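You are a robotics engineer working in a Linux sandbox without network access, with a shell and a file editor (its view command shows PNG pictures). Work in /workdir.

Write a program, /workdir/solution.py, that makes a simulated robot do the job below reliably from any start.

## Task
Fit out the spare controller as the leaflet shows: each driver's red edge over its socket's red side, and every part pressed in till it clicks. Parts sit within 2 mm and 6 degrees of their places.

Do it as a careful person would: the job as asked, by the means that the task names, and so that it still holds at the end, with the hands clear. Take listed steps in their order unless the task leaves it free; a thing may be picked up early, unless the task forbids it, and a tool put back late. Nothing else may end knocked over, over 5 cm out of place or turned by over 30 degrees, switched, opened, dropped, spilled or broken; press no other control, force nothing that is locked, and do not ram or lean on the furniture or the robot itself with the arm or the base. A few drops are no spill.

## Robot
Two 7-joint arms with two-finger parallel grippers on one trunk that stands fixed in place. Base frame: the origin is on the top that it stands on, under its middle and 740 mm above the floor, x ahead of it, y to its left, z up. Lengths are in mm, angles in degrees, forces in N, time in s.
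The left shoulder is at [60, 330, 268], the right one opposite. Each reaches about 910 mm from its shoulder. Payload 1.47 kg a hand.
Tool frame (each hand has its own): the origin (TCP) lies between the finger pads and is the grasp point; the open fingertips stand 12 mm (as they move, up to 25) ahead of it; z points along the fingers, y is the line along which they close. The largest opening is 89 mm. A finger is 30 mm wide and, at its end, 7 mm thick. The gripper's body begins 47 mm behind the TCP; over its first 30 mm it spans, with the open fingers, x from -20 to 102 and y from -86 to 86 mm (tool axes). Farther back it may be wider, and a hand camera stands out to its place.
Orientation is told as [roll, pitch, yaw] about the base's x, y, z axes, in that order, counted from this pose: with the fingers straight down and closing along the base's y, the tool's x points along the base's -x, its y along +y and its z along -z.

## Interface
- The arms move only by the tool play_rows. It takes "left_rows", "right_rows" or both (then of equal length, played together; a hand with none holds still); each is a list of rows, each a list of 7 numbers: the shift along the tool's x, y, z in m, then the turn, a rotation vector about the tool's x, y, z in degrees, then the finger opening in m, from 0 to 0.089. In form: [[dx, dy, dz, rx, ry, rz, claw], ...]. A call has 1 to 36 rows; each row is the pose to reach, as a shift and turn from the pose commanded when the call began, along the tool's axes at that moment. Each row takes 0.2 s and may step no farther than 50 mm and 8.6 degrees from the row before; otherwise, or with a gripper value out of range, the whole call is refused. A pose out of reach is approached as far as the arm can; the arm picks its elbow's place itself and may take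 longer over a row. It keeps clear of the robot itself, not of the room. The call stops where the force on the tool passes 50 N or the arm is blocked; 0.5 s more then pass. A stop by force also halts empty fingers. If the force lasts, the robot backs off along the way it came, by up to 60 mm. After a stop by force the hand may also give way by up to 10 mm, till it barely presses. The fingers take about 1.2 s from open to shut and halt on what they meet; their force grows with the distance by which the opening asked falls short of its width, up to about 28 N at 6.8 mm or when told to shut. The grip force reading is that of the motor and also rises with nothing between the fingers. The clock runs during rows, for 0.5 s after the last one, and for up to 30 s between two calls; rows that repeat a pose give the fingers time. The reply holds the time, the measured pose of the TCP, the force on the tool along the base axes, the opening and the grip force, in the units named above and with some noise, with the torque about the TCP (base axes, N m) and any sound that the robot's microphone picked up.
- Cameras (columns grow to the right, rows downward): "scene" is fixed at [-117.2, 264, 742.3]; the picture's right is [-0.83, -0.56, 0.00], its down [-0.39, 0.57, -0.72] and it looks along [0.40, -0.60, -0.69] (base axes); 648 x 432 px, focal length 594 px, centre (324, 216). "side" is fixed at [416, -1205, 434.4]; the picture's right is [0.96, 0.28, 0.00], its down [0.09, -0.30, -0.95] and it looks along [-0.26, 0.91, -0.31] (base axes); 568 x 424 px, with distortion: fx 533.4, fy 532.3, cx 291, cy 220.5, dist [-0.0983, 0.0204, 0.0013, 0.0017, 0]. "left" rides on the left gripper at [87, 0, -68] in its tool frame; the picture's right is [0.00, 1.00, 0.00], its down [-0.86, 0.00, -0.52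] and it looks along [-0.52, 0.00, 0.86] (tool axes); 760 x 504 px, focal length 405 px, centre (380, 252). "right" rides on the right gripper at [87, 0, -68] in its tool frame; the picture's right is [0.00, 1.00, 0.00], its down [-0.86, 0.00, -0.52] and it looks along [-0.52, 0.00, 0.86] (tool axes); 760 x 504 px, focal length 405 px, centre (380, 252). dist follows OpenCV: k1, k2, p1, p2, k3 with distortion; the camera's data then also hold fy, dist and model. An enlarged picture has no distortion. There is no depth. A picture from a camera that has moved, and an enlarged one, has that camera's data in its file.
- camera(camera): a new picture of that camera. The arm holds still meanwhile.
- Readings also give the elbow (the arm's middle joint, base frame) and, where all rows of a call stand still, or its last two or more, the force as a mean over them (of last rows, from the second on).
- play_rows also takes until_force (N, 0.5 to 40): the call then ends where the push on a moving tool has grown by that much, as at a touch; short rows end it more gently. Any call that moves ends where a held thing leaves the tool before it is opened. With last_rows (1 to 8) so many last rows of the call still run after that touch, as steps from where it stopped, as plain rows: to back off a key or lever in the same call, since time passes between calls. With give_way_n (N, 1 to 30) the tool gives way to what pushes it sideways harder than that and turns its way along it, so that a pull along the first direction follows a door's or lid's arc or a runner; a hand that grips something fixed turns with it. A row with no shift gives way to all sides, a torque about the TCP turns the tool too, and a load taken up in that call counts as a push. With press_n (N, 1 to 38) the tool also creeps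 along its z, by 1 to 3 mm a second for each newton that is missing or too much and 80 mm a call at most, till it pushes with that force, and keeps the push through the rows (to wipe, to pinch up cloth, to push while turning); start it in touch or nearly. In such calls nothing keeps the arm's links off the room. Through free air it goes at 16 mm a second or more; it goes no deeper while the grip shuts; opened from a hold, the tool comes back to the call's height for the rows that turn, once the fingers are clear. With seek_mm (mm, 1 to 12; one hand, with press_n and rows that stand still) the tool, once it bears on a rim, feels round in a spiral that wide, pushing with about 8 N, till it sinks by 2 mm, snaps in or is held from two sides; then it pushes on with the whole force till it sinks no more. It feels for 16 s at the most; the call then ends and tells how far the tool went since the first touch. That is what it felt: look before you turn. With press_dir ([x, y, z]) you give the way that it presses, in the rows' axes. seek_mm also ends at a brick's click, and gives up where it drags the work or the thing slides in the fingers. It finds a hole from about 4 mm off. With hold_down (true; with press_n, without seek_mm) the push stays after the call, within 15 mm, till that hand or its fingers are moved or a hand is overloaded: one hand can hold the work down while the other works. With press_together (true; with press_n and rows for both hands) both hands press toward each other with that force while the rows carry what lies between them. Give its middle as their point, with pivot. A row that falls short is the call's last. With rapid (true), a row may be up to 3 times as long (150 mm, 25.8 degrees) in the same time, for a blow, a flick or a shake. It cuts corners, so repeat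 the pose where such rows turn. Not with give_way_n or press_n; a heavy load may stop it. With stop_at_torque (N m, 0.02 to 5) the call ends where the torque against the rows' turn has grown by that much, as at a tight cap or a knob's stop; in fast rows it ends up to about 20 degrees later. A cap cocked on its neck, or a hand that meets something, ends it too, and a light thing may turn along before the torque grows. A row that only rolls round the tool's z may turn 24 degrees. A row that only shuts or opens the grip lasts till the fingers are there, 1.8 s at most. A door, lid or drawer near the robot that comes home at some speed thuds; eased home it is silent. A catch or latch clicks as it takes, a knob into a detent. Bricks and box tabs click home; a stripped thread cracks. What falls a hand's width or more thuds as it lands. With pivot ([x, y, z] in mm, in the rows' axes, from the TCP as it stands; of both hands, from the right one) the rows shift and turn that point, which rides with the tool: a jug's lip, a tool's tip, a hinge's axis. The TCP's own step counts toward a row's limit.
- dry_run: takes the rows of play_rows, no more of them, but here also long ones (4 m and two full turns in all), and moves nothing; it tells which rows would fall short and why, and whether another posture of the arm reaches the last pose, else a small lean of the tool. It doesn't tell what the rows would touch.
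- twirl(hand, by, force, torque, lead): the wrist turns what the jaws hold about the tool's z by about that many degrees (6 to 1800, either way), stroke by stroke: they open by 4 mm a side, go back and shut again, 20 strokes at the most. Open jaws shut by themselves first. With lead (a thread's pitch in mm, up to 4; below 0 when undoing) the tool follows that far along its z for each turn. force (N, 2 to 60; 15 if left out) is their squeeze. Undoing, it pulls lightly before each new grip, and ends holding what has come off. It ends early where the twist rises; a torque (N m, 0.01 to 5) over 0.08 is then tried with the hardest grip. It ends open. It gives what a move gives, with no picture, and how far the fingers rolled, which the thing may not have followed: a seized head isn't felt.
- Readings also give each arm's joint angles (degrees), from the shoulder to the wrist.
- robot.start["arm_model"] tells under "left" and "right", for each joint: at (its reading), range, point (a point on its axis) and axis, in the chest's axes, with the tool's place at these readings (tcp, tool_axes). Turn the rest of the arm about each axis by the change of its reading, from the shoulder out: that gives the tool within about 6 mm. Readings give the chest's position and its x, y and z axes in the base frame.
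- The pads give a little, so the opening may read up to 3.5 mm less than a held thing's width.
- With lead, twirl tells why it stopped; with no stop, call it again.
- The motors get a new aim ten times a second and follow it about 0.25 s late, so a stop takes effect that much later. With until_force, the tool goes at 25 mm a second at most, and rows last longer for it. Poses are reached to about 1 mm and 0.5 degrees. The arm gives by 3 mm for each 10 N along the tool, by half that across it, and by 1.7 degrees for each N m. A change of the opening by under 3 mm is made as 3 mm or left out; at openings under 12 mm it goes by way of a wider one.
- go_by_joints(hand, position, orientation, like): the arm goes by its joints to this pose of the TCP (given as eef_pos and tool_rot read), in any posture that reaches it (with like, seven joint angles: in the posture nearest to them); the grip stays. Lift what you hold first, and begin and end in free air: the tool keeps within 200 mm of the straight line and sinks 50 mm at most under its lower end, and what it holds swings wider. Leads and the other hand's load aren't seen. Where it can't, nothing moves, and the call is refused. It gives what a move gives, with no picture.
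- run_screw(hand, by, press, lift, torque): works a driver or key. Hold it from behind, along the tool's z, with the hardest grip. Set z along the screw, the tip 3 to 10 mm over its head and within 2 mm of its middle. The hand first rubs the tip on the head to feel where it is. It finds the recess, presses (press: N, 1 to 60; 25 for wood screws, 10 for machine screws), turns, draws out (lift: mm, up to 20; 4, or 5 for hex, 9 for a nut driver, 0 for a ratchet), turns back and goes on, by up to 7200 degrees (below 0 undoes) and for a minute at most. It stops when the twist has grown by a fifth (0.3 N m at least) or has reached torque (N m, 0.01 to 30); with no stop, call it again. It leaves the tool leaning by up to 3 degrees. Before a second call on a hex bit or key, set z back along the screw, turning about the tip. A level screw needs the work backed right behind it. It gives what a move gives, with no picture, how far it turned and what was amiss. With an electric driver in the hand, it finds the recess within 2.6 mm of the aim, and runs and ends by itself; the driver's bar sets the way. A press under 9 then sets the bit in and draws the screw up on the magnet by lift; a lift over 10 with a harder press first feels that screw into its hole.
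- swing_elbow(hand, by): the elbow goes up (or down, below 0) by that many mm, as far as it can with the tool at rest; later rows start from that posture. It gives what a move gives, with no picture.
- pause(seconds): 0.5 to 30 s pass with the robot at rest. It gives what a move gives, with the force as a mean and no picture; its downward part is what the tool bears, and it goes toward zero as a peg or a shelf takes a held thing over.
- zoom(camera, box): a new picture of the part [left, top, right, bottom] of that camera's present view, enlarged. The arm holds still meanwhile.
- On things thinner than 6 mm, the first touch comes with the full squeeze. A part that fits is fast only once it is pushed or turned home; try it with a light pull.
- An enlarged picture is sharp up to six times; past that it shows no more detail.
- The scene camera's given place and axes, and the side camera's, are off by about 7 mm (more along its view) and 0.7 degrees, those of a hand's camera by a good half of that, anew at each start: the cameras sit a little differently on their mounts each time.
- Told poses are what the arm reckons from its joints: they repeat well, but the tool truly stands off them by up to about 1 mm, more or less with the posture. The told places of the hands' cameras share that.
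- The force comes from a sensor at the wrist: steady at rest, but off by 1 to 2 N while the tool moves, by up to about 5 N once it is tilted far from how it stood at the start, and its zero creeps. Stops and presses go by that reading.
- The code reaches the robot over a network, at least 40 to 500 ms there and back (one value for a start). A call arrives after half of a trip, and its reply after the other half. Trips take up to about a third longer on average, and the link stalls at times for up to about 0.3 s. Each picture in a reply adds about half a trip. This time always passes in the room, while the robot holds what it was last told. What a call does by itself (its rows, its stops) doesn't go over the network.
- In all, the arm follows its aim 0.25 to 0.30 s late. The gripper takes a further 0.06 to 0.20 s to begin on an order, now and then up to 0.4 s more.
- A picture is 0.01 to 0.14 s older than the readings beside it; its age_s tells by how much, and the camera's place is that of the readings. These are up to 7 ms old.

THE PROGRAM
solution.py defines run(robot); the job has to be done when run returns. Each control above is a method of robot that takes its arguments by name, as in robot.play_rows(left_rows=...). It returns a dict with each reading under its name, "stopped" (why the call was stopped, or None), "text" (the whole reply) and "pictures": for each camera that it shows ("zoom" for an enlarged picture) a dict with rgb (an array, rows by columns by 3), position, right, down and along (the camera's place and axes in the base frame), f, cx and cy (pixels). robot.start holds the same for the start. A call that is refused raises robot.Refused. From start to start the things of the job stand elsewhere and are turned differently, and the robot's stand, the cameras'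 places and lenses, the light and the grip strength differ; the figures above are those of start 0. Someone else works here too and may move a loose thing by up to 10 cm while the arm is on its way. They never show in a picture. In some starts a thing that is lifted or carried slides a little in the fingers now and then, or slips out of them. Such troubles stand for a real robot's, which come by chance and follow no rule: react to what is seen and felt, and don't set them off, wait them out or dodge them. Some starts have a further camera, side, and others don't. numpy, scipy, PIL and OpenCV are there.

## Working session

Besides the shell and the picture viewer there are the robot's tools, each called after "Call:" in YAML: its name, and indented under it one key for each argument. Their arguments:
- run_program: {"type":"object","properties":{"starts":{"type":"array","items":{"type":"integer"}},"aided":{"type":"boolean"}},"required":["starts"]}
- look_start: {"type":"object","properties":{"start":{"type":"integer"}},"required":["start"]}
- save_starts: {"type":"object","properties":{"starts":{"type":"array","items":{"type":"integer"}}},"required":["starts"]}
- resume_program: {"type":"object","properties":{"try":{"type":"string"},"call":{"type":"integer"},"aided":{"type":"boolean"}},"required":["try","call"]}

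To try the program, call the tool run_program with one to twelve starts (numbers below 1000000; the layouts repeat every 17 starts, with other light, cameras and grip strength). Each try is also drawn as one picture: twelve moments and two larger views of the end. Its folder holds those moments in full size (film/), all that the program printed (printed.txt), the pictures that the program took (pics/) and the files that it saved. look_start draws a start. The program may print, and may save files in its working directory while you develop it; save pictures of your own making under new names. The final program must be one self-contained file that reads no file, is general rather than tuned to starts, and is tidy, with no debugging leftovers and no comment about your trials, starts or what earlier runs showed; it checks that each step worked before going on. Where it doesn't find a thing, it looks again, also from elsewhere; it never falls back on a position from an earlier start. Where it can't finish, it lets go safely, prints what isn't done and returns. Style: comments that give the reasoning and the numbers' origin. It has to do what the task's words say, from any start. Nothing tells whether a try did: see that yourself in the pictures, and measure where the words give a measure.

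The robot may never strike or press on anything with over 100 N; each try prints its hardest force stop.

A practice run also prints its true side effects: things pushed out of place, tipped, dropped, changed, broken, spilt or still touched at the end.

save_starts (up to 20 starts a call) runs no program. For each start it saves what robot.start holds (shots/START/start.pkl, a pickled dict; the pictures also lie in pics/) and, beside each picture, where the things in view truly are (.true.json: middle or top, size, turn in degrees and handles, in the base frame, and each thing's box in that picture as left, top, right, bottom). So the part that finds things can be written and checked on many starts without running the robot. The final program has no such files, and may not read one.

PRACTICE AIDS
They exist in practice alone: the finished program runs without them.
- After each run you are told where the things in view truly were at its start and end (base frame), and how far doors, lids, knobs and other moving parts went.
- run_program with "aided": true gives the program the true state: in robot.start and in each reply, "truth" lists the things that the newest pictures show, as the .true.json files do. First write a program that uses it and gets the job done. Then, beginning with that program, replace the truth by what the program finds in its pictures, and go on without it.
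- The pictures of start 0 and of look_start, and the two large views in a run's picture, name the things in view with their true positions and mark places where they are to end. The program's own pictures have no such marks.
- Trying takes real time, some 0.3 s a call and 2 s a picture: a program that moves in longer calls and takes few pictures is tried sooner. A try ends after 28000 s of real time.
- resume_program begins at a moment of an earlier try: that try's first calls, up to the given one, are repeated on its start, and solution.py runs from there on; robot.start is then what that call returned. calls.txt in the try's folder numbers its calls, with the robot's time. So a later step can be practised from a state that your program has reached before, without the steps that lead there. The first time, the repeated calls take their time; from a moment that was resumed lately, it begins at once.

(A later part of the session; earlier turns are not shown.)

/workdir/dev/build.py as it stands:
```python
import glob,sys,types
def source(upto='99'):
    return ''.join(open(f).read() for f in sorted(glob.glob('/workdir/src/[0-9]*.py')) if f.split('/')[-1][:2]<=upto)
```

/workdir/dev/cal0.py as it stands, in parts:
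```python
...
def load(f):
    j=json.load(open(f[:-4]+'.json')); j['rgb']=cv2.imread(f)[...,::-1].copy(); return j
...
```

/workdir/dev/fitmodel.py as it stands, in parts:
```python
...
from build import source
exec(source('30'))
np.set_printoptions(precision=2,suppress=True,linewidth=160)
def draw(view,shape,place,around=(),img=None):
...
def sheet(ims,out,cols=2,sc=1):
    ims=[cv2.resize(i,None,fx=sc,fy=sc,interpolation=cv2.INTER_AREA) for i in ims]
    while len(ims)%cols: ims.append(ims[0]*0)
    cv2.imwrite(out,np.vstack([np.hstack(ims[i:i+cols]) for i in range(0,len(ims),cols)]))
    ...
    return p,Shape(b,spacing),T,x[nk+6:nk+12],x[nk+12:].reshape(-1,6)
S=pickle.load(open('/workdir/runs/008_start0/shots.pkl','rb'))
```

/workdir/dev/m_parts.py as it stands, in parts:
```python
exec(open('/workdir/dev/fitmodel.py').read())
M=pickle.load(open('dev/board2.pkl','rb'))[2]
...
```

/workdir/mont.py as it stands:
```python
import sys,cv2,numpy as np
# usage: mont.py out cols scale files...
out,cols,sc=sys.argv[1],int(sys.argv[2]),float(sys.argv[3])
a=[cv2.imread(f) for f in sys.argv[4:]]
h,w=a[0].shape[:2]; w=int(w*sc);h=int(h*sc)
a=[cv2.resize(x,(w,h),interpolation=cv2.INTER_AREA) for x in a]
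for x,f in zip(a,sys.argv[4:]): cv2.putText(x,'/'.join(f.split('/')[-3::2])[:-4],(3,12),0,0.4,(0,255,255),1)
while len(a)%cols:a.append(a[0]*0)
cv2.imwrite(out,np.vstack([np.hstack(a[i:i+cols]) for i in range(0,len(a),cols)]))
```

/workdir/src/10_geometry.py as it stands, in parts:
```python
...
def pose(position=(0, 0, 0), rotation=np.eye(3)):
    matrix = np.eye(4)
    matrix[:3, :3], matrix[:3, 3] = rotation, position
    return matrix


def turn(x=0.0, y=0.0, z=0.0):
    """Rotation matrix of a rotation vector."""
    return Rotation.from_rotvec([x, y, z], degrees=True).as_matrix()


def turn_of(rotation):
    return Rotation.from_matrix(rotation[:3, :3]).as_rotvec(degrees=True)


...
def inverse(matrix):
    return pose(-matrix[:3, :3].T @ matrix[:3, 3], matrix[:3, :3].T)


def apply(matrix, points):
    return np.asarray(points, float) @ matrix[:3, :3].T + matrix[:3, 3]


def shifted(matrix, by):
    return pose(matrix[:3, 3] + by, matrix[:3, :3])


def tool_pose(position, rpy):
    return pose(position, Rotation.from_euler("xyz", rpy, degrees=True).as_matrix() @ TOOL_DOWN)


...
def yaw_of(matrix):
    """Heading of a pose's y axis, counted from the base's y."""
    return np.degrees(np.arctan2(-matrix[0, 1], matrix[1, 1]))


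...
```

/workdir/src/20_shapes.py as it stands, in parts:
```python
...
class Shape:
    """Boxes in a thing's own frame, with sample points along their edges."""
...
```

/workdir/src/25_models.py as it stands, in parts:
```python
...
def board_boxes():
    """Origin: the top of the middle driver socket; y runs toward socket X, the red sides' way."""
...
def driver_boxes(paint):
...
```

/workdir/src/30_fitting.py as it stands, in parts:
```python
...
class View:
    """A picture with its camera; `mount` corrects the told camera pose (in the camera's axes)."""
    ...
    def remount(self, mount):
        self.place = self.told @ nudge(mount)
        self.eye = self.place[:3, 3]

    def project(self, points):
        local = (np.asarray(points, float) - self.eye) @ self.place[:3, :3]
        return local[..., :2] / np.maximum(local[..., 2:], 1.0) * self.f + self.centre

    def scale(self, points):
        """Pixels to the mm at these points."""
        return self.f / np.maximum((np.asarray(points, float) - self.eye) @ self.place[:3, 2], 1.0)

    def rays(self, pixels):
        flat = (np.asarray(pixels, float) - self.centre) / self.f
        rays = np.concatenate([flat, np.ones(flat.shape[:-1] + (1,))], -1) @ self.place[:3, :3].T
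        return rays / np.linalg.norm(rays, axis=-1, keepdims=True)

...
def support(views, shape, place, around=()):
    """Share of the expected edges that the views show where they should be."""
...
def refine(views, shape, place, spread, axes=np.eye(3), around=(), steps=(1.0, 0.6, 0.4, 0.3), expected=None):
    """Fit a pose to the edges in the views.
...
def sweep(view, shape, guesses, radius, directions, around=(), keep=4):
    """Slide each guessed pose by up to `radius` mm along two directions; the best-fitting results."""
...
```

```bash
cd /workdir; cat > dev/truth.py <<'E'
import json,glob
def truth(n):
    T=[]
    for f in sorted(glob.glob(f'/workdir/shots/{n}/pics/*.true.json')):
        d=json.load(open(f))
        for t in (d if isinstance(d,list) else d.get('things',d)):
            if not any(u['name']==t['name'] and u['centre']==t['centre'] for u in T): T.append(t)
    return T
if __name__=='__main__':
  for n in range(17):
    T=truth(n)
    s=f'{n}: '
    for key,ab in (('blue stepper','B'),('gold stepper','G'),('red fuse','r'),('blue fuse','b'),('yellow fuse','y'),('relay','R'),('bridge','BR'),('controller leaf','L')):
        for t in T:
            if key in t['name']: s+=f"{ab}({t['centre'][0]:.0f},{t['centre'][1]:.0f},{(t['yaw']+90+180)%360-180:.0f}) "
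    print(s)
E
python3 dev/truth.py; python3 mont.py pics/a.png 2 1 runs/005_start3/pics/004_right.png runs/005_start7/pics/004_right.png runs/006_start10/pics/004_right.png runs/005_start8/pics/004_right.png
```

```text
0: B(137,-131,0) B(188,-80,0) B(241,-130,0) G(189,-130,0) G(136,-81,0) r(283,-473,-18) b(195,-444,-18) y(239,-458,-18) R(326,-487,-18) BR(391,-396,-1) 
1: B(232,-239,4) B(281,-186,4) B(336,-232,4) G(284,-236,4) G(229,-190,4) r(375,-568,17) b(287,-595,17) y(331,-581,17) R(419,-555,17) BR(377,-378,30) L(588,-387,-5) 
2: B(181,-239,-6) B(238,-195,-6) B(284,-251,-6) G(232,-245,-6) G(186,-190,-6) r(304,-584,-23) b(219,-548,-23) y(261,-566,-23) R(346,-602,-23) BR(369,-406,3) L(539,-379,8) 
3: B(241,-240,-10) B(301,-199,-10) B(343,-258,-10) G(292,-249,-10) G(250,-190,-10) r(171,-607,-14) b(81,-584,-14) y(126,-596,-14) R(215,-618,-14) BR(314,-430,-18) 
4: B(193,-248,-5) B(249,-203,-5) B(297,-257,-5) G(245,-252,-5) G(198,-198,-5) r(336,-573,-2) b(244,-569,-2) y(290,-571,-2) R(382,-575,-2) BR(375,-411,-9) 
5: B(134,-230,-11) B(194,-191,-11) B(236,-250,-11) G(185,-240,-11) G(143,-181,-11) r(234,-578,4) b(142,-585,4) y(188,-582,4) R(280,-575,4) BR(342,-405,0) 
6: B(284,-258,-1) B(337,-209,-1) B(388,-260,-1) G(336,-259,-1) G(285,-208,-1) r(207,-599,-1) b(115,-597,-1) y(161,-598,-1) R(253,-600,-1) BR(366,-442,-31) 
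7: B(180,-141,-11) B(241,-102,-11) B(282,-161,-11) G(231,-151,-11) G(189,-92,-11) r(307,-525,-24) b(223,-487,-24) y(265,-506,-24) R(349,-544,-24) BR(331,-320,2) 
8: B(139,-252,-8) B(197,-209,-8) B(242,-266,-8) G(190,-259,-8) G(146,-202,-8) r(182,-569,10) b(92,-585,10) y(137,-577,10) R(228,-561,10) BR(383,-342,-27) 
9: B(254,-244,5) B(302,-189,5) B(358,-235,5) G(306,-239,5) G(250,-194,5) r(341,-579,26) b(258,-619,26) y(299,-599,26) R(382,-559,26) BR(372,-414,11) 
10: B(148,-250,3) B(197,-198,3) B(252,-245,3) G(200,-248,3) G(145,-200,3) r(249,-606,26) b(166,-646,26) y(207,-626,26) R(290,-586,26) BR(312,-438,-18) 
11: B(237,-239,-13) B(299,-202,-13) B(338,-262,-13) G(287,-250,-13) G(248,-190,-13) r(343,-568,17) b(255,-596,17) y(299,-582,17) R(387,-555,17) BR(353,-401,-4) 
12: B(182,-256,13) B(222,-196,13) B(284,-233,13) G(233,-244,13) G(171,-207,13) r(262,-615,9) b(171,-630,9) y(216,-623,9) R(307,-608,9) BR(361,-401,13) 
13: B(266,-244,-8) B(325,-202,-8) B(369,-259,-8) G(318,-251,-8) G(273,-195,-8) r(279,-589,-19) b(192,-559,-19) y(236,-574,-19) R(323,-604,-19) BR(377,-396,13) 
14: B(141,-159,8) B(185,-103,8) B(244,-145,8) G(192,-152,8) G(134,-110,8) r(283,-516,-25) b(199,-477,-25) y(241,-497,-25) R(325,-535,-25) BR(352,-299,-2) L(558,-315,16) 
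15: B(177,-263,-7) B(235,-219,-7) B(280,-275,-7) G(229,-269,-7) G(183,-213,-7) r(203,-611,-8) b(112,-598,-8) y(157,-605,-8) R(248,-618,-8) BR(347,-493,-17) 
16: B(138,-142,-10) B(198,-102,-10) B(241,-160,-10) G(189,-151,-10) G(147,-93,-10) r(313,-465,20) b(226,-497,20) y(270,-481,20) R(356,-450,20) BR(358,-294,11) L(561,-298,5) 
```

View /workdir/pics/a.png

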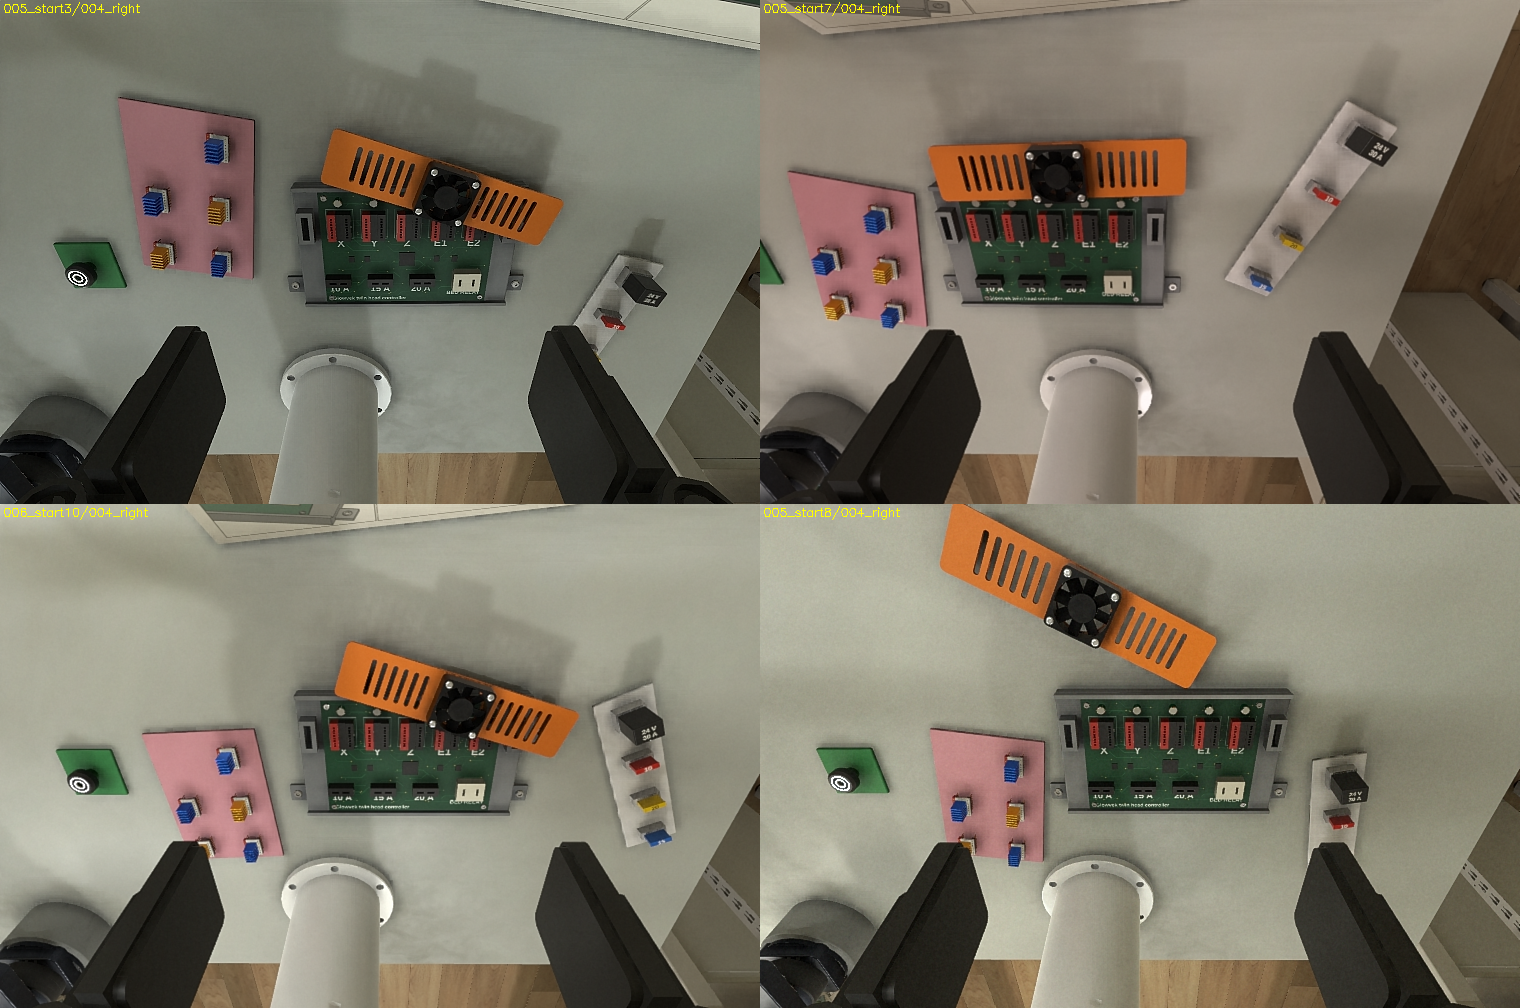

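```bash
cd /workdir; cat >> src/25_models.py <<'E'
def fuse_boxes(paint):
    boxes = [box(paint, 3.8, 18.3, (0, 10.3)), box(paint, 5.3, 19, (10.3, 11.65))]
    return boxes + [box("steel", 0.8, 5.2, (-6.5, 0), (0, side * 4.65)) for side in (-1, 1)]


def relay_boxes():
    return [box("black", 15.8, 21, (0, 24.9))] + [box("steel", 6.3, 0.8, (-7, 0), (0, side * 6)) for side in (-1, 1)]


def bridge_boxes():
    boxes = [box("orange", 42, 184, (22, 24.8)), box("black", 40, 40, (24.8, 36.75))]
    for side in (-1, 1):
        boxes += [box("orange", 27.8, 6.8, (0, 22), (0, side * 86)), box("orange", 19.8, 4.8, (-7, 0), (0, side * 86))]
    return boxes


E
cat > src/40_hand.py <<'E'
# ---------------------------------------------------------------- the hand

def fingertips(opening):
    """How far the tips stand ahead of the TCP: 55 mm links swing them from 12 (open) to 25 mm."""
    return np.sqrt(55.0 ** 2 - (opening / 2 - 9.0) ** 2) - 30.0


class Hand:
    """The right hand and its camera. Moves are reckoned from the measured pose, so errors do not add up."""

    def __init__(self, robot):
        self.robot = robot
        self.read(robot.start)
        self.opening = min(self.width, 89.0)
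        self.lens = View(robot.start["pictures"]["right"])
        self.lens_on_tool = inverse(self.pose) @ self.lens.told
        self.mount = np.zeros(6)

    def read(self, reply):
        self.pose = tool_pose(reply["right_eef_pos"], reply["right_tool_rot"])
        self.width = reply["right_width"]
        self.force = np.array(reply["right_contact_force"])
        self.joints = np.array(reply["right_joint angles"])
        return reply

    def rows(self, targets, stride=40.0, swing=7.5):
        """Rows along straight lines through the targets."""
        rows, last = [], np.zeros(6)
        for target in targets:
            offset = inverse(self.pose) @ target
            six = np.r_[offset[:3, 3], turn_of(offset)]
            change = six - last
            count = int(max(np.linalg.norm(change[:3]) / stride, np.linalg.norm(change[3:]) / swing)) + 1
            rows += [last + change * step / count for step in range(1, count + 1)]
            last = six
        return [[*map(float, row[:3] / 1000), *map(float, row[3:]), self.opening / 1000] for row in rows]

    def play(self, rows, **options):
        return self.read(self.robot.play_rows(right_rows=rows, **options))

    def move(self, *targets, stride=40.0, rest=0, **options):
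        rows = self.rows(targets, stride)
        return self.play(rows + rows[-1:] * rest, **options)

    def settle(self, target, within=0.3):
        """Go to a pose and take out what the arm's servos leave of the way."""
        for _ in range(4):
            distance, angle = gap(self.pose, target)
            if distance < within and angle < within:
                break
            self.move(target, rest=1)

    def jaws(self, opening):
        self.opening = float(opening)
        return self.play(self.rows([self.pose]))

    def reaches(self, *targets):
        rows = self.rows(targets, stride=np.inf, swing=np.inf)
        return "every row is in reach" in self.robot.dry_run(right_rows=rows)["text"]

    def look(self):
        return View(self.robot.camera(camera="right")["pictures"]["right"], self.mount)

    def zoom(self, points, margin):
        """An enlarged picture that holds these points and so many mm around them."""
        self.lens.told = self.pose @ self.lens_on_tool
        self.lens.remount(self.mount)
        pixels, room = self.lens.project(points), margin * self.lens.scale(points)[:, None]
        low, high = (pixels - room).min(0), (pixels + room).max(0)
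        half = self.lens.size / 2 * np.clip(((high - low) / self.lens.size).max(), 1 / 6, 1)
        middle = np.clip((low + high) / 2, half, self.lens.size - half)
        reply = self.robot.zoom(camera="right", box=[float(v) for v in (*(middle - half), *(middle + half))])
        return View(reply["pictures"]["zoom"], self.mount)


E
cat > dev/logwrap.py <<'E'


# ================= dev only
import pickle as _pickle, time as _time
np.set_printoptions(precision=2, suppress=True, linewidth=170)
_LOG = open('log.txt', 'w')
def log(*a):
    print(*a, file=_LOG, flush=True)
class Spy:
    def __init__(s, robot):
        s._r = robot; s.start = robot.start; s.Refused = robot.Refused; s.n = 0; s.shots = []; s.verbose = True
    def __getattr__(s, name):
        f = getattr(s._r, name)
        def call(**kw):
            s.n += 1
            opts = {k: (v if not k.endswith('rows') or k == 'last_rows' else f"{len(v)}x..{np.array(v[-1])*[1e3,1e3,1e3,1,1,1,1e3]}") for k, v in kw.items()}
            try:
                r = f(**kw)
            except Exception as e:
                log(f'#{s.n} {name} {opts} REFUSED {e}'); raise
            if name in ('camera', 'zoom'):
                log(f'#{s.n} {name} {kw.get("camera")}')
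            elif name == 'dry_run':
                log(f'#{s.n} dry {opts} -> {r["text"][:260]!r}')
            else:
                known = ('time_s', 'left_', 'right_', 'chest')
                extra = [l for l in r['text'].split('\n') if not l.startswith(known)]
                log(f'#{s.n} {name} {opts} t={r.get("time_s")} p={r["right_eef_pos"]} r={r["right_tool_rot"]} F={r["right_contact_force"]} T={r["right_torque"]} w={r["right_width"]} g={r["right_grip_force"]} q={np.round(r["right_joint angles"]).astype(int).tolist()} stop={r["stopped"]} {extra}')
            return r
        return call
E
cat > dev/make.py <<'E'
import sys; sys.path.insert(0,'/workdir/dev')
from build import source
s=source()
if len(sys.argv)>1:
    s+=open('/workdir/dev/logwrap.py').read()+open(sys.argv[1]).read()
else: s=s.rstrip()+'\n'
open('/workdir/solution.py','w').write(s)
compile(s,'solution.py','exec')
E
cat > dev/x1.py <<'E'
def run(robot):
    robot=Spy(robot); h=Hand(robot); h.mount=np.array([-0.25,2.4,1.83,0.25,0.13,0.11]); shots=[]
    def Z(tag,pts,m):
        v=h.zoom(np.array(pts,float).reshape(-1,3),m); shots.append((tag,v,h.pose.copy(),h.width)); return v
    h.move(tool_pose([260,-330,330],[0,0,0]))
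    h.read(robot.go_by_joints(hand='right',position=[260,-330,330],orientation=[0,0,180],like=[95,-30,-80,150,125,-45,-110]))
    G=tool_pose([0,0,0],[0,0,180])
    BOARD=Shape(board_boxes()); MAT=Shape([box('pink',400,400,(-1,4))]),pose([200,-130,0])
    sh=Shape(driver_boxes('blue'))
    h.move(shifted(G,[241,-130,200]),shifted(G,[241,-130,75]),rest=1); h.jaws(24)
    v=Z('pick',[241,-130,16],25)
    g=sweep(v,sh,[pose([241,-130,10])],4,np.eye(3)[:2],[MAT])
    T=refine([v],sh,g[0],[3,3,3,.3,.3,3],around=[MAT]); log('driver',T[:3,3],turn_of(T),support([v],sh,T,[MAT]))
    T=pose(T[:3,3],turn(z=yaw_of(T)))
    grasp=T@shifted(G,[0,0,6+24.8])
    h.settle(shifted(grasp,[0,0,20])); h.move(grasp,stride=10,until_force=5); h.settle(grasp)
    Z('around',T[:3,3]+[0,0,6],25)
    h.jaws(0); Z('gripped',T[:3,3]+[0,0,6],25)
    held=inverse(h.pose)@T
    h.move(shifted(grasp,[0,0,50]),stride=10,rest=1); Z('lifted',(h.pose@held)[:3,3]+[0,0,6],25)
    shots.append(('full',h.look(),h.pose.copy(),h.width))
    B=pose([277.2,-305,20]); goal=shifted(B,[0,58,0])
    h.move(shifted(goal,[0,0,40])@inverse(held)); h.settle(shifted(goal,[0,0,14])@inverse(held))
    Z('hover',[goal[:3,3],goal[:3,3]+[0,0,24]],18); Z('hoverwide',[goal[:3,3]],60)
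    pickle.dump([(t,v.rgb,v.f,v.centre,v.told,p,w) for t,v,p,w in shots],open('shots.pkl','wb'))
    log('held',held)
import pickle
E
python3 dev/make.py dev/x1.py
```

```text
(no output)
```

Call:
run_program:
  starts: [0]

```text
start 0: the program ran to its end; ended at 36 s after 24 calls; force stops 0; side effects: driver z is still touched; picture: runs/009_start0/film.png
truly, at the start (base frame, mm): blue stepper driver middle [137.0, -131.0, 16.0], turned -90.0 degrees; blue stepper driver middle [188.0, -80.0, 16.0], turned -90.0 degrees; blue stepper driver middle [241.0, -130.0, 16.0], turned -90.0 degrees; gold stepper driver middle [189.0, -130.0, 16.0], turned -90.0 degrees; gold stepper driver middle [136.0, -81.0, 16.0], turned -90.0 degrees; red fuse middle [283.0, -473.0, 15.0], turned -108.0 degrees; blue fuse middle [195.0, -444.0, 15.0], turned -108.0 degrees; yellow fuse middle [239.0, -458.0, 15.0], turned -108.0 degrees; bed relay middle [326.0, -487.0, 22.0], turned -108.0 degrees; fan bridge middle [391.0, -396.0, 22.0], turned -91.0 degrees; carriage leaflet middle [549.0, 188.0, 133.0], turned -90.0 degrees; carriage wheel middle [230.0, -12.0, 17.0], turned -90.0 degrees; thumb nut middle [266.0, 160.0, 41.0], turned -90.0 degrees; wheel stand middle [230.0, -12.0, 9.0], turned -90.0 degrees; carriage wheel middle [266.0, 160.0, 19.0], turned -90.0 degrees; front plate middle [236.0, 188.0, 38.0], turned -90.0 degrees
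truly, at the end (base frame, mm): blue stepper driver middle [137.0, -131.0, 16.0], turned -90.0 degrees; blue stepper driver middle [188.0, -80.0, 16.0], turned -90.0 degrees; blue stepper driver middle [280.0, -246.0, 40.0], turned -90.0 degrees; gold stepper driver middle [189.0, -130.0, 16.0], turned -90.0 degrees; gold stepper driver middle [136.0, -81.0, 16.0], turned -90.0 degrees; red fuse middle [283.0, -473.0, 15.0], turned -108.0 degrees; blue fuse middle [195.0, -444.0, 15.0], turned -108.0 degrees; yellow fuse middle [239.0, -458.0, 15.0], turned -108.0 degrees; bed relay middle [326.0, -487.0, 22.0], turned -108.0 degrees; fan bridge middle [391.0, -396.0, 22.0], turned -91.0 degrees; antistatic mat middle [188.0, -105.0, 2.0], turned -90.0 degrees; fuse stand middle [261.0, -466.0, 7.0], turned -108.0 degrees; carriage wheel middle [230.0, -12.0, 17.0], turned -90.0 degrees; wheel stand middle [230.0, -12.0, 9.0], turned -90.0 degrees; carriage leaflet middle [549.0, 188.0, 133.0], turned -90.0 degrees; controller leaflet middle [576.0, -372.0, 133.0], turned -92.0 degrees
```

```bash
cd /workdir; cat runs/009_start0/log.txt | cut -c1-330; python3 mont.py pics/a.png 3 0.8 runs/009_start0/pics/0[0-9][1-9]_*.png runs/009_start0/pics/0[1-9]0_*.png
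```

```text
#1 play_rows {'right_rows': '12x..[-191.9   400.7    -2.36   -0.1     0.1    -0.     88.8 ]'} t=3.3 p=[259.9, -329.9, 330.1] r=[-0.1, -0.2, 0.0] F=[0.0, 0.1, 0.2] T=[0.0, 0.0, 0.01] w=88.8 g=0.0 q=[-70, -74, 29, 139, 30, 111, 130] stop=None ["right joints allow a turn about the tool's z of: [110.0, -360.0]"]
#2 go_by_joints {'hand': 'right', 'position': [260, -330, 330], 'orientation': [0, 0, 180], 'like': [95, -30, -80, 150, 125, -45, -110]} t=10.9 p=[260.2, -330.3, 330.0] r=[-0.1, 0.1, 179.9] F=[0.0, -0.1, 0.1] T=[0.03, 0.0, 0.01] w=88.8 g=0.0 q=[66, -38, -36, 126, 159, -86, -142] stop=None []
#3 play_rows {'right_rows': '11x..[ -19.99 -199.82  255.31   -0.1    -0.1    -0.1    88.8 ]'} t=14.2 p=[239.1, -130.2, 74.3] r=[0.2, -0.3, 180.0] F=[0.0, 0.0, 0.0] T=[0.01, 0.0, 0.02] w=88.8 g=0.2 q=[164, -16, -107, 140, 156, -38, -104] stop=None ["right joints allow a turn about the tool's z of: [290.0, -120.0]"]
#4 play_rows {'right_rows': '1x..[ 0.  0.  0.  0.  0.  0. 24.]'} t=16.1 p=[239.9, -129.9, 74.4] r=[0.2, -0.2, 179.9] F=[0.0, -0.1, -0.1] T=[0.02, 0.02, 0.01] w=24.0 g=0.1 q=[164, -16, -107, 140, 156, -38, -104] stop=None ["right joints allow a turn about the tool's z of: [290.0, -120.0]"]
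#5 zoom right
driver [ 239.62 -131.77    9.84] [-0.07  0.1   0.25] 0.9617377475376441
#6 play_rows {'right_rows': '2x..[-0.23  1.82 13.76  0.2   0.2  -0.35 24.  ]'} t=17.6 p=[239.5, -132.1, 61.1] r=[-0.1, 0.2, -179.6] F=[0.2, 0.0, 0.2] T=[0.0, 0.03, 0.01] w=24.0 g=0.0 q=[166, -18, -108, 142, 151, -36, -99] stop=None ["right joints allow a turn about the tool's z of: [280.0, -120.0]"]
#7 play_rows {'right_rows': '2x..[ 0.12 -0.33  0.46 -0.1  -0.2   0.15 24.  ]'} t=18.8 p=[239.6, -131.8, 60.3] r=[-0.1, 0.2, -179.5] F=[0.1, -0.1, 0.2] T=[0.01, 0.02, 0.01] w=24.0 g=0.0 q=[165, -18, -107, 142, 149, -37, -97] stop=None ["right joints allow a turn about the tool's z of: [280.0, -120.0]"]
#8 play_rows {'right_rows': '2x..[ 0.02 -0.03 -0.34 -0.1  -0.2   0.25 24.  ]'} t=19.9 p=[239.7, -131.8, 60.3] r=[0.2, -0.2, 180.0] F=[-0.1, -0.3, 0.2] T=[0.06, -0.03, 0.02] w=24.0 g=0.0 q=[164, -20, -105, 142, 147, -38, -95] stop=None ["right joints allow a turn about the tool's z of: [280.0, -120.0]"]
#9 play_rows {'right_rows': '2x..[-0.08 -0.03 -0.34  0.2   0.2  -0.25 24.  ]'} t=21.1 p=[239.7, -131.7, 61.3] r=[0.1, -0.1, -179.5] F=[-0.1, -0.1, 0.1] T=[0.03, -0.02, 0.03] w=24.0 g=0.2 q=[163, -21, -104, 142, 146, -38, -94] stop=None ["right joints allow a turn about the tool's z of: [280.0, -120.0]"]
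#10 play_rows {'right_rows': '3x..[-0.04  0.03 20.66  0.1   0.1   0.25 24.  ]', 'until_force': 5} t=22.7 p=[239.2, -131.9, 39.9] r=[-0.2, 0.2, 179.9] F=[0.1, 0.0, 0.1] T=[0.0, 0.01, 0.0] w=24.0 g=0.0 q=[168, -24, -107, 144, 138, -36, -85] stop=None ["right joints allow a turn about the tool's z of: [270.0, -120.0]"]
#11 play_rows {'right_rows': '2x..[ 0.42 -0.13 -0.74 -0.2  -0.2  -0.35 24.  ]'} t=23.8 p=[240.2, -131.3, 41.1] r=[0.1, -0.2, -179.6] F=[-0.2, 0.0, 0.1] T=[0.0, -0.03, 0.01] w=24.0 g=0.0 q=[168, -25, -107, 143, 138, -37, -86] stop=None ["right joints allow a turn about the tool's z of: [270.0, -120.0]"]
#12 play_rows {'right_rows': '2x..[-0.58  0.46  0.46  0.1   0.2   0.15 24.  ]'} t=25.0 p=[239.3, -132.2, 40.8] r=[0.1, -0.2, -179.6] F=[0.0, -0.2, 0.0] T=[0.04, 0.0, 0.01] w=24.0 g=0.0 q=[168, -25, -107, 143, 138, -37, -86] stop=None ["right joints allow a turn about the tool's z of: [270.0, -120.0]"]
#13 play_rows {'right_rows': '2x..[ 0.33 -0.43  0.16  0.1   0.2   0.15 24.  ]'} t=26.1 p=[239.5, -132.0, 40.4] r=[-0.2, 0.2, 179.9] F=[-0.1, -0.1, 0.3] T=[0.01, 0.0, 0.0] w=24.0 g=0.0 q=[168, -24, -107, 144, 138, -36, -85] stop=None ["right joints allow a turn about the tool's z of: [270.0, -120.0]"]
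#14 play_rows {'right_rows': '2x..[ 0.12 -0.23 -0.24 -0.2  -0.2  -0.35 24.  ]'} t=27.2 p=[239.4, -132.0, 40.3] r=[-0.2, 0.2, -179.6] F=[0.0, -0.1, 0.2] T=[0.03, 0.0, 0.0] w=24.0 g=0.0 q=[167, -24, -106, 144, 138, -36, -85] stop=None ["right joints allow a turn about the tool's z of: [270.0, -120.0]"]
#15 zoom right
#16 play_rows {'right_rows': '1x..[0. 0. 0. 0. 0. 0. 0.]'} t=29.1 p=[239.7, -131.9, 40.3] r=[0.0, 0.0, -179.5] F=[0.3, -0.2, 0.2] T=[0.03, 0.04, 0.01] w=9.9 g=27.9 q=[168, -25, -107, 144, 138, -37, -85] stop=None ["right joints allow a turn about the tool's z of: [270.0, -120.0]"]
#17 zoom right
#18 play_rows {'right_rows': '7x..[ -0.08  -0.13 -50.34   0.     0.     0.25   0.  ]'} t=31.6 p=[239.8, -131.3, 90.4] r=[0.0, -0.1, -179.5] F=[-0.1, 0.1, 0.1] T=[-0.01, -0.01, 0.0] w=9.9 g=27.5 q=[152, -23, -91, 141, 146, -44, -94] stop=None ["right joints allow a turn about the tool's z of: [300.0, -120.0]"]
#19 zoom right
#20 camera right
#21 play_rows {'right_rows': '4x..[ 36.47 116.15  -0.12   0.     0.1    0.25   0.  ]'} t=33.8 p=[276.5, -247.7, 91.3] r=[0.1, 0.1, -179.9] F=[0.1, 0.3, 0.2] T=[-0.04, 0.02, 0.01] w=9.9 g=27.6 q=[113, -31, -75, 150, 138, -48, -108] stop=None ["right joints allow a turn about the tool's z of: [320.0, -100.0]"]
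#22 play_rows {'right_rows': '2x..[ 0.73 -0.61 26.84  0.1  -0.1  -0.15  0.  ]'} t=34.9 p=[277.4, -247.2, 64.2] r=[0.1, 0.1, -180.0] F=[0.0, 0.0, 0.1] T=[0.01, 0.01, 0.01] w=9.9 g=28.3 q=[120, -28, -83, 151, 135, -42, -106] stop=None ["right joints allow a turn about the tool's z of: [320.0, -100.0]"]
#23 zoom right
#24 zoom right
held [[ 1.    0.    0.   -0.08]
 [ 0.   -1.    0.   -0.13]
 [ 0.    0.   -1.   30.46]
 [ 0.    0.    0.    1.  ]][ WARN:0@0.082] global loadsave.cpp:275 findDecoder imread_('runs/009_start0/pics/0[1-9]0_*.png'): can't open/read file: check file path/integrity
Traceback (most recent call last):
  File "/workdir/mont.py", line 6, in <module>
    a=[cv2.resize(x,(w,h),interpolation=cv2.INTER_AREA) for x in a]
       ~~~~~~~~~~^^^^^^^^^^^^^^^^^^^^^^^^^^^^^^^^^^^^^^
cv2.error: OpenCV(4.12.0) /io/opencv/modules/imgproc/src/resize.cpp:4208: error: (-215:Assertion failed) !ssize.empty() in function 'resize'
```

View /workdir/pics/a.png

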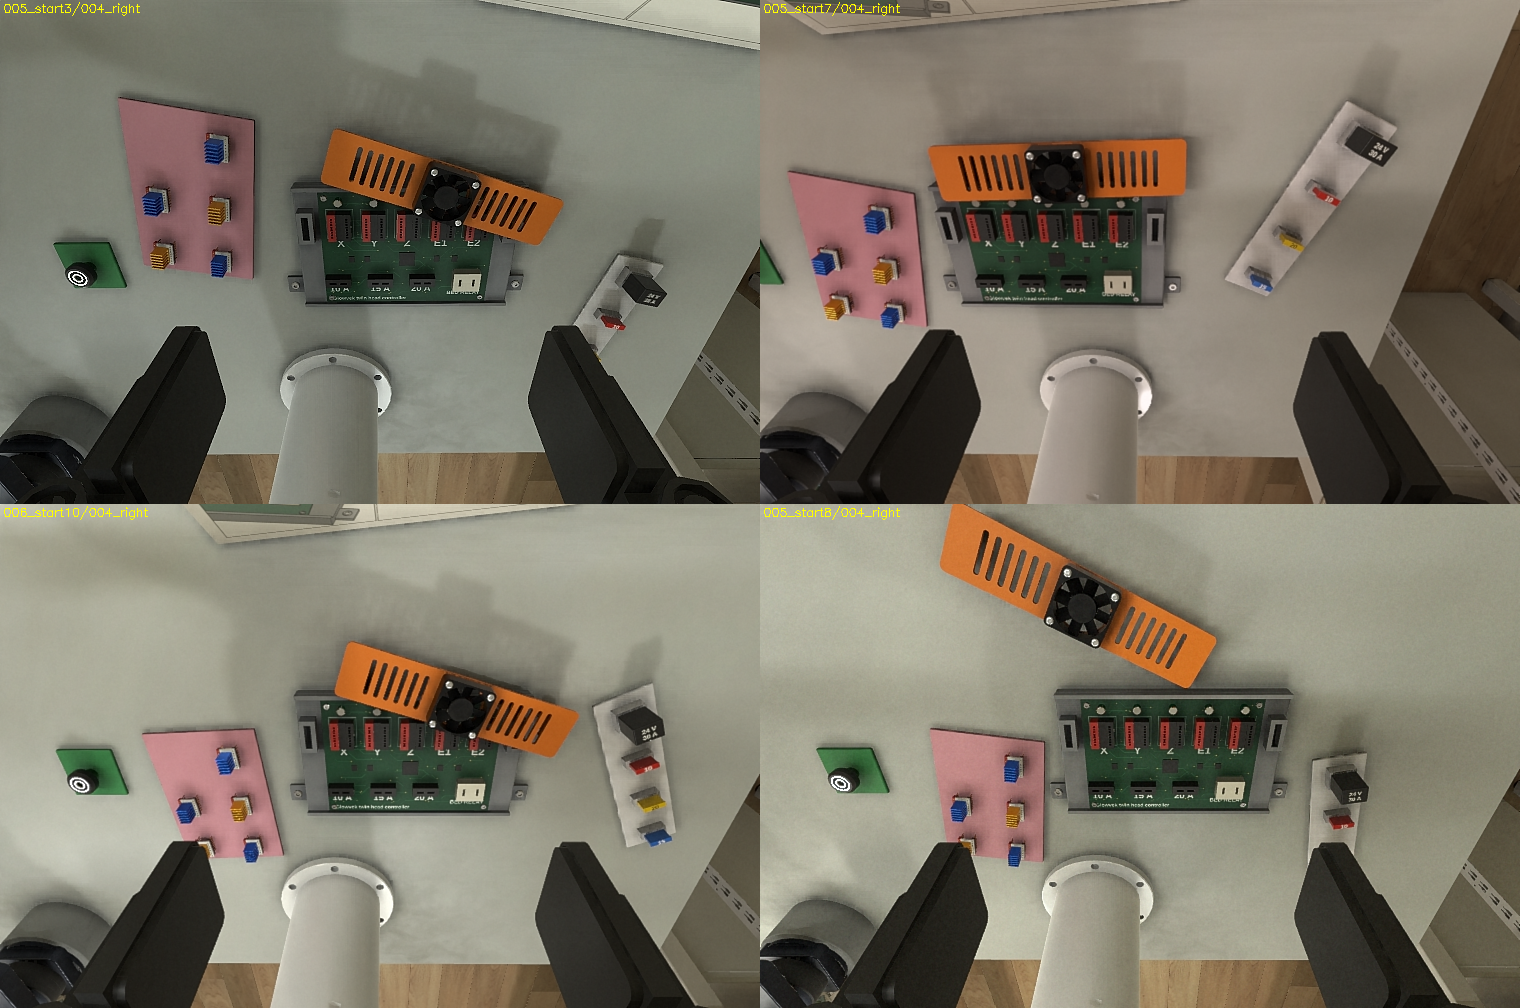

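```bash
cd /workdir; python3 mont.py pics/a.png 3 0.7 runs/009_start0/pics/*_zoom.png $(ls runs/009_start0/pics/*_right.png | tail -1)
```

```text
(no output)
```

View /workdir/pics/a.png

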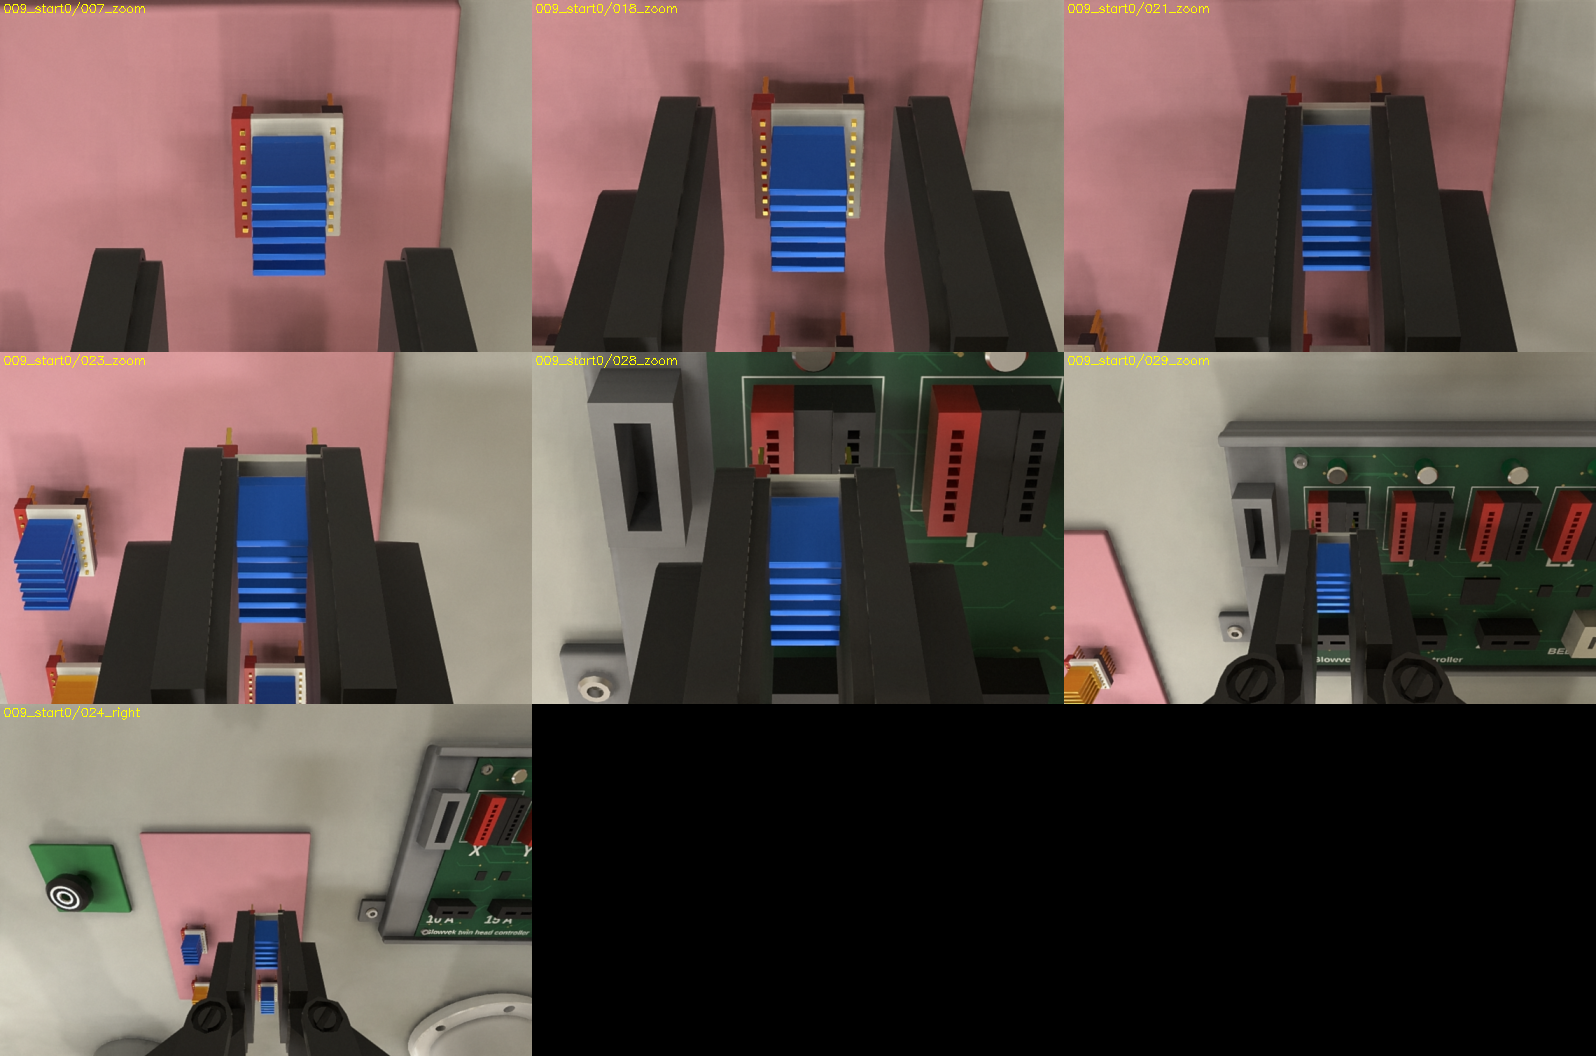

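```bash
cd /workdir; cat > dev/shots.py <<'E'
import sys,pickle; sys.path.insert(0,'/workdir/dev')
exec(open('/workdir/dev/fitmodel.py').read().replace("source('30')","source()").rsplit('S=pickle',1)[0])
def mkview(rgb,f,centre,told,mount):
    return View(dict(rgb=rgb,f=f,cx=centre[0]+.5,cy=centre[1]+.5,position=told[:3,3],right=told[:3,0],down=told[:3,1],along=told[:3,2]),mount)
def load(path,mount):
    return [(t,mkview(r,f,c,told,mount),p,w) for t,r,f,c,told,p,w in pickle.load(open(path,'rb'))]
M0=np.array([-0.25,2.4,1.83,0.25,0.13,0.11])
E
cat > /tmp/a.py <<'E'
exec(open('/workdir/dev/shots.py').read())
S=load('runs/009_start0/shots.pkl',M0)
t,v,p,w=S[1]
im=cv2.convertScaleAbs(v.rgb[...,::-1],alpha=2.2)
cv2.imwrite('pics/a.png',cv2.resize(im,None,fx=2,fy=2,interpolation=cv2.INTER_CUBIC))
print(w,inverse(p)@v.place)
E
python3 /tmp/a.py
```

```text
24.0 [[ -0.    -0.86  -0.51  84.14]
 [  1.    -0.     0.    -0.98]
 [ -0.    -0.51   0.86 -66.97]
 [  0.     0.     0.     1.  ]]
```

View /workdir/pics/a.png

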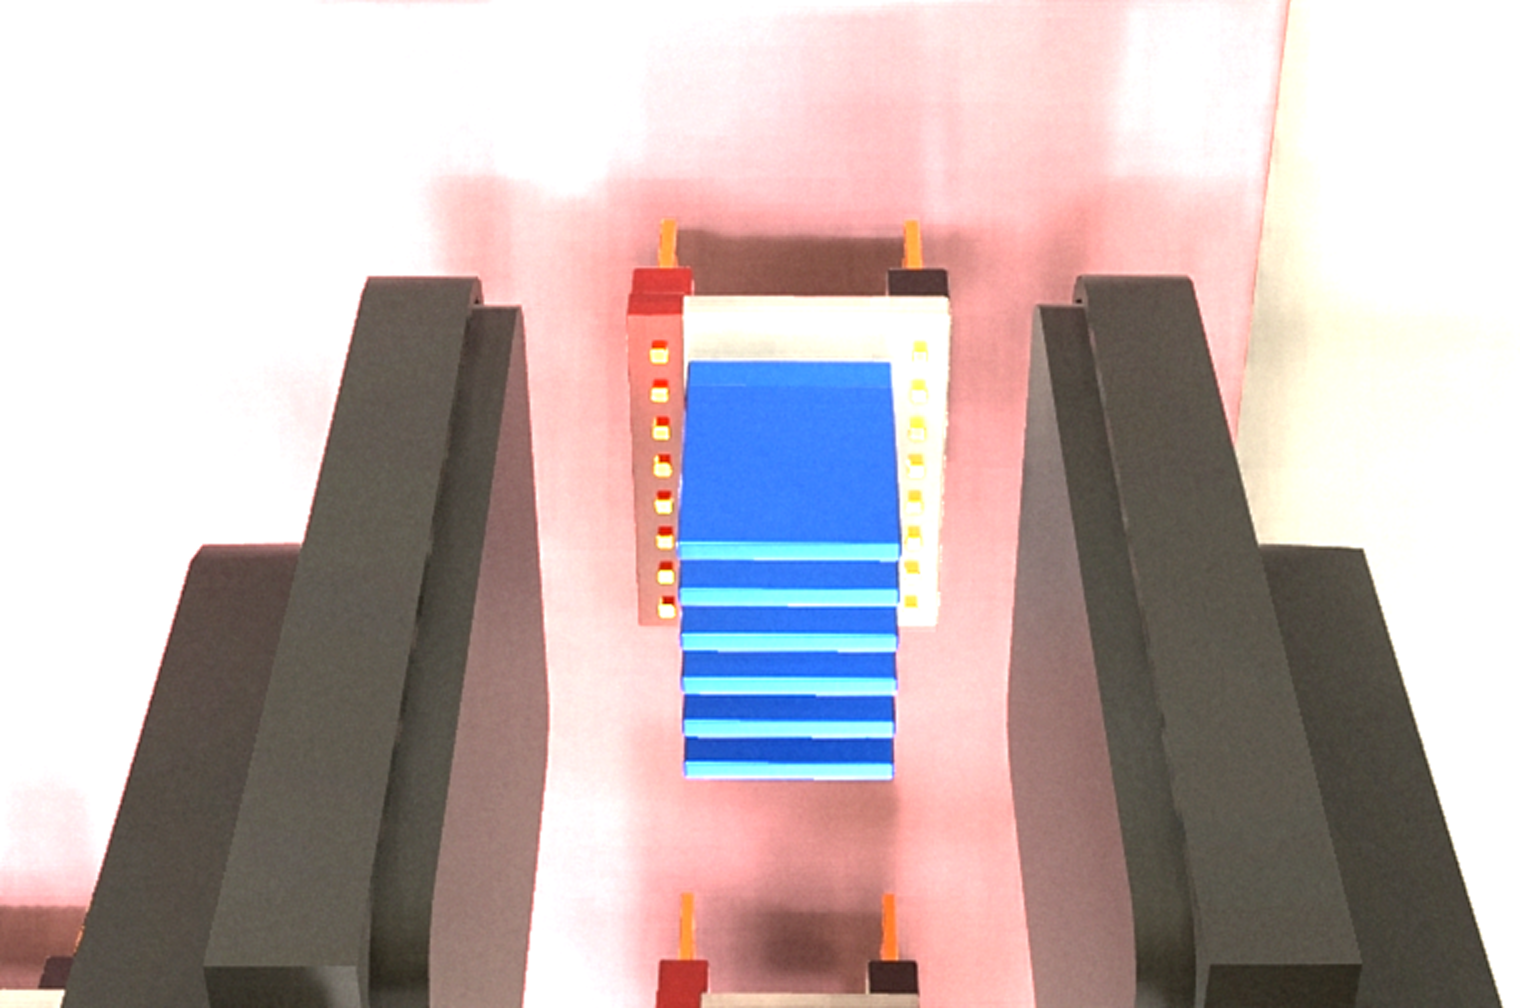

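```bash
cd /workdir; cat > /tmp/a.py <<'E'
exec(open('/workdir/dev/shots.py').read())
S=load('runs/009_start0/shots.pkl',M0)
t,v,p,w=S[1]
def tri(a,b,sep):
    r=v.rays((np.array([a,b])+.5)/2-.5)@p[:3,:3]; e=apply(inverse(p),v.eye)
    r/=r[:,2:]; k=sep/abs(r[1,1]-r[0,1]); return e+r*k
for n,a,b,sep in [('padtip',(520,308),(1038,306),24),('padfront',(432,900),(1133,900),24),('padfront2',(482,560),(1081,560),24),('padfar',(549,740),(1007,740),24),('platetipin',(478,278),(1080,276),28),('platetipout',(368,278),(1190,276),38),('topin',(357,966),(1210,965),28),('topout',(206,966),(1360,964),38),('rib',(200,546),(1363,548),50),('rib',(200,546),(1363,548),48)]:
    print(n,tri(a,b,sep).ravel())
# rib from two openings
for t,v,p,w in S[1:3]:
    g=v.rgb.mean(-1); 
    print(w,v.f)
    for row in (150,200,300,400,450):
        d=np.flatnonzero(np.abs(np.diff(v.smooth[row].sum(-1)))>25); print(row,d[:3],d[-3:])
E
python3 /tmp/a.py
```

```text
padtip [ 14.43 -12.39  22.91  14.47  11.61  22.91]
padfront [ 15.28 -12.46 -10.98  15.16  11.54 -10.98]
padfront2 [ 15.22 -12.39   5.55  15.13  11.61   5.55]
padfar [-14.1  -12.41  23.04 -14.2   11.59  23.04]
platetipin [ 15.37 -14.38  23.98  15.39  13.62  23.98]
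platetipout [ 15.8  -19.38  23.42  15.8   18.62  23.42]
topin [ 16.27 -14.45 -14.39  16.17  13.55 -14.39]
topout [ 16.07 -19.46 -14.21  15.97  18.54 -14.21]
rib [ 10.78 -25.31  11.13  10.47  24.69  11.13]
rib [ 13.71 -24.34   8.01  13.41  23.66   8.01]
24.0 1218.5
150 [177 178 179] [597 598 599]
200 [166 167 168] [609 610 611]
300 [87 88 89] [688 689 690]
400 [58 59 60] [718 719 720]
450 [44 45 46] [734 735 736]
9.9 1219.1
150 [259 260 261] [458 515 516]
200 [253 254 255] [522 523 524]
300 [173 174 175] [602 603 604]
400 [152 153 154] [624 625 626]
450 [142 143 144] [635 636 637]
```

```bash
cd /workdir; python3 - <<'E'
s=open('src/40_hand.py').read()
s=s.replace('''class Hand:''','''def finger_boxes(opening):
    """Pad, plate and rib of each finger, in the tool frame."""
    tip, boxes = fingertips(opening), []
    for side in (-1, 1):
        for width, inner, outer, heights in ((30, 0, 2, (-38, -1.5)), (32, 2, 7, (-39, -1)), (26, 7, 13, (-75, -15))):
            boxes.append(box("finger", width, outer - inner, tip + np.array(heights), (0, side * (opening + inner + outer) / 2)))
    return boxes


class Hand:''')
open('src/40_hand.py','w').write(s)
E
cat > /tmp/a.py <<'E'
exec(open('/workdir/dev/shots.py').read())
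import time
S=load('runs/009_start0/shots.pkl',M0)
sh=Shape(driver_boxes('blue')); BOARD=Shape(board_boxes())
held0=pose([-.08,-.13,30.46],np.diag([1.,-1,-1])); ims=[]
for t,v,p,w in S[2:]:
    F=(Shape(finger_boxes(w),99),p)
    t0=time.time()
    T=refine([v],sh,p@held0,[2,2,2,1,3,1],around=[F]); H=inverse(p)@T
    print(t,H[:3,3],turn_of(held0[:3,:3].T@H[:3,:3]),round(support([v],sh,T,[F]),2),time.time()-t0)
    im=draw(v,sh,T,[F])
    if t.startswith('hover'):
        A=[F,(sh,T)]; t0=time.time()
        B=sweep(v,BOARD,[pose([277.2,-305,20])],2,np.eye(3)[:2],A)[0]
        B=refine([v],BOARD,B,[2,2,2,.3,.3,.5],around=A)
        print('   board',B[:3,3],turn_of(B),round(support([v],BOARD,B,A),2),'rel',(inverse(B)@T)[:3,3],turn_of(inverse(B)@T),time.time()-t0)
        im=draw(v,BOARD,B,A,im)
    ims.append(im)
sheet([ims[i] for i in (0,1,3,4)],'pics/a.png')
E
python3 /tmp/a.py
```

```text
gripped [ 2.84 -0.79 28.  ] [-0.44 -1.78 -0.1 ] 0.55 0.022459983825683594
lifted [-0.92 -0.35 31.11] [-0.51  0.21 -0.12] 0.49 0.021997690200805664
full [-0.39 -0.21 30.49] [-0.31  0.44 -0.17] 0.5 0.02106952667236328
hover [ 1.49 -0.36 30.16] [-0.69 -3.57 -0.04] 0.57 0.022496461868286133
   board [ 275.1  -306.51   20.29] [-0.27  0.29 -0.05] 0.85 rel [ 3.71 59.55 14.05] [-0.52 -3.96  0.01] 0.12583589553833008
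hoverwide [ 0.71 -0.34 30.21] [-0.63  0.3  -0.04] 0.87 0.021467208862304688
   board [ 275.24 -306.51   20.42] [-0.33  0.3  -0.03] 0.85 rel [ 2.81 59.52 13.94] [-0.39 -0.1  -0.01] 0.25551915168762207
```

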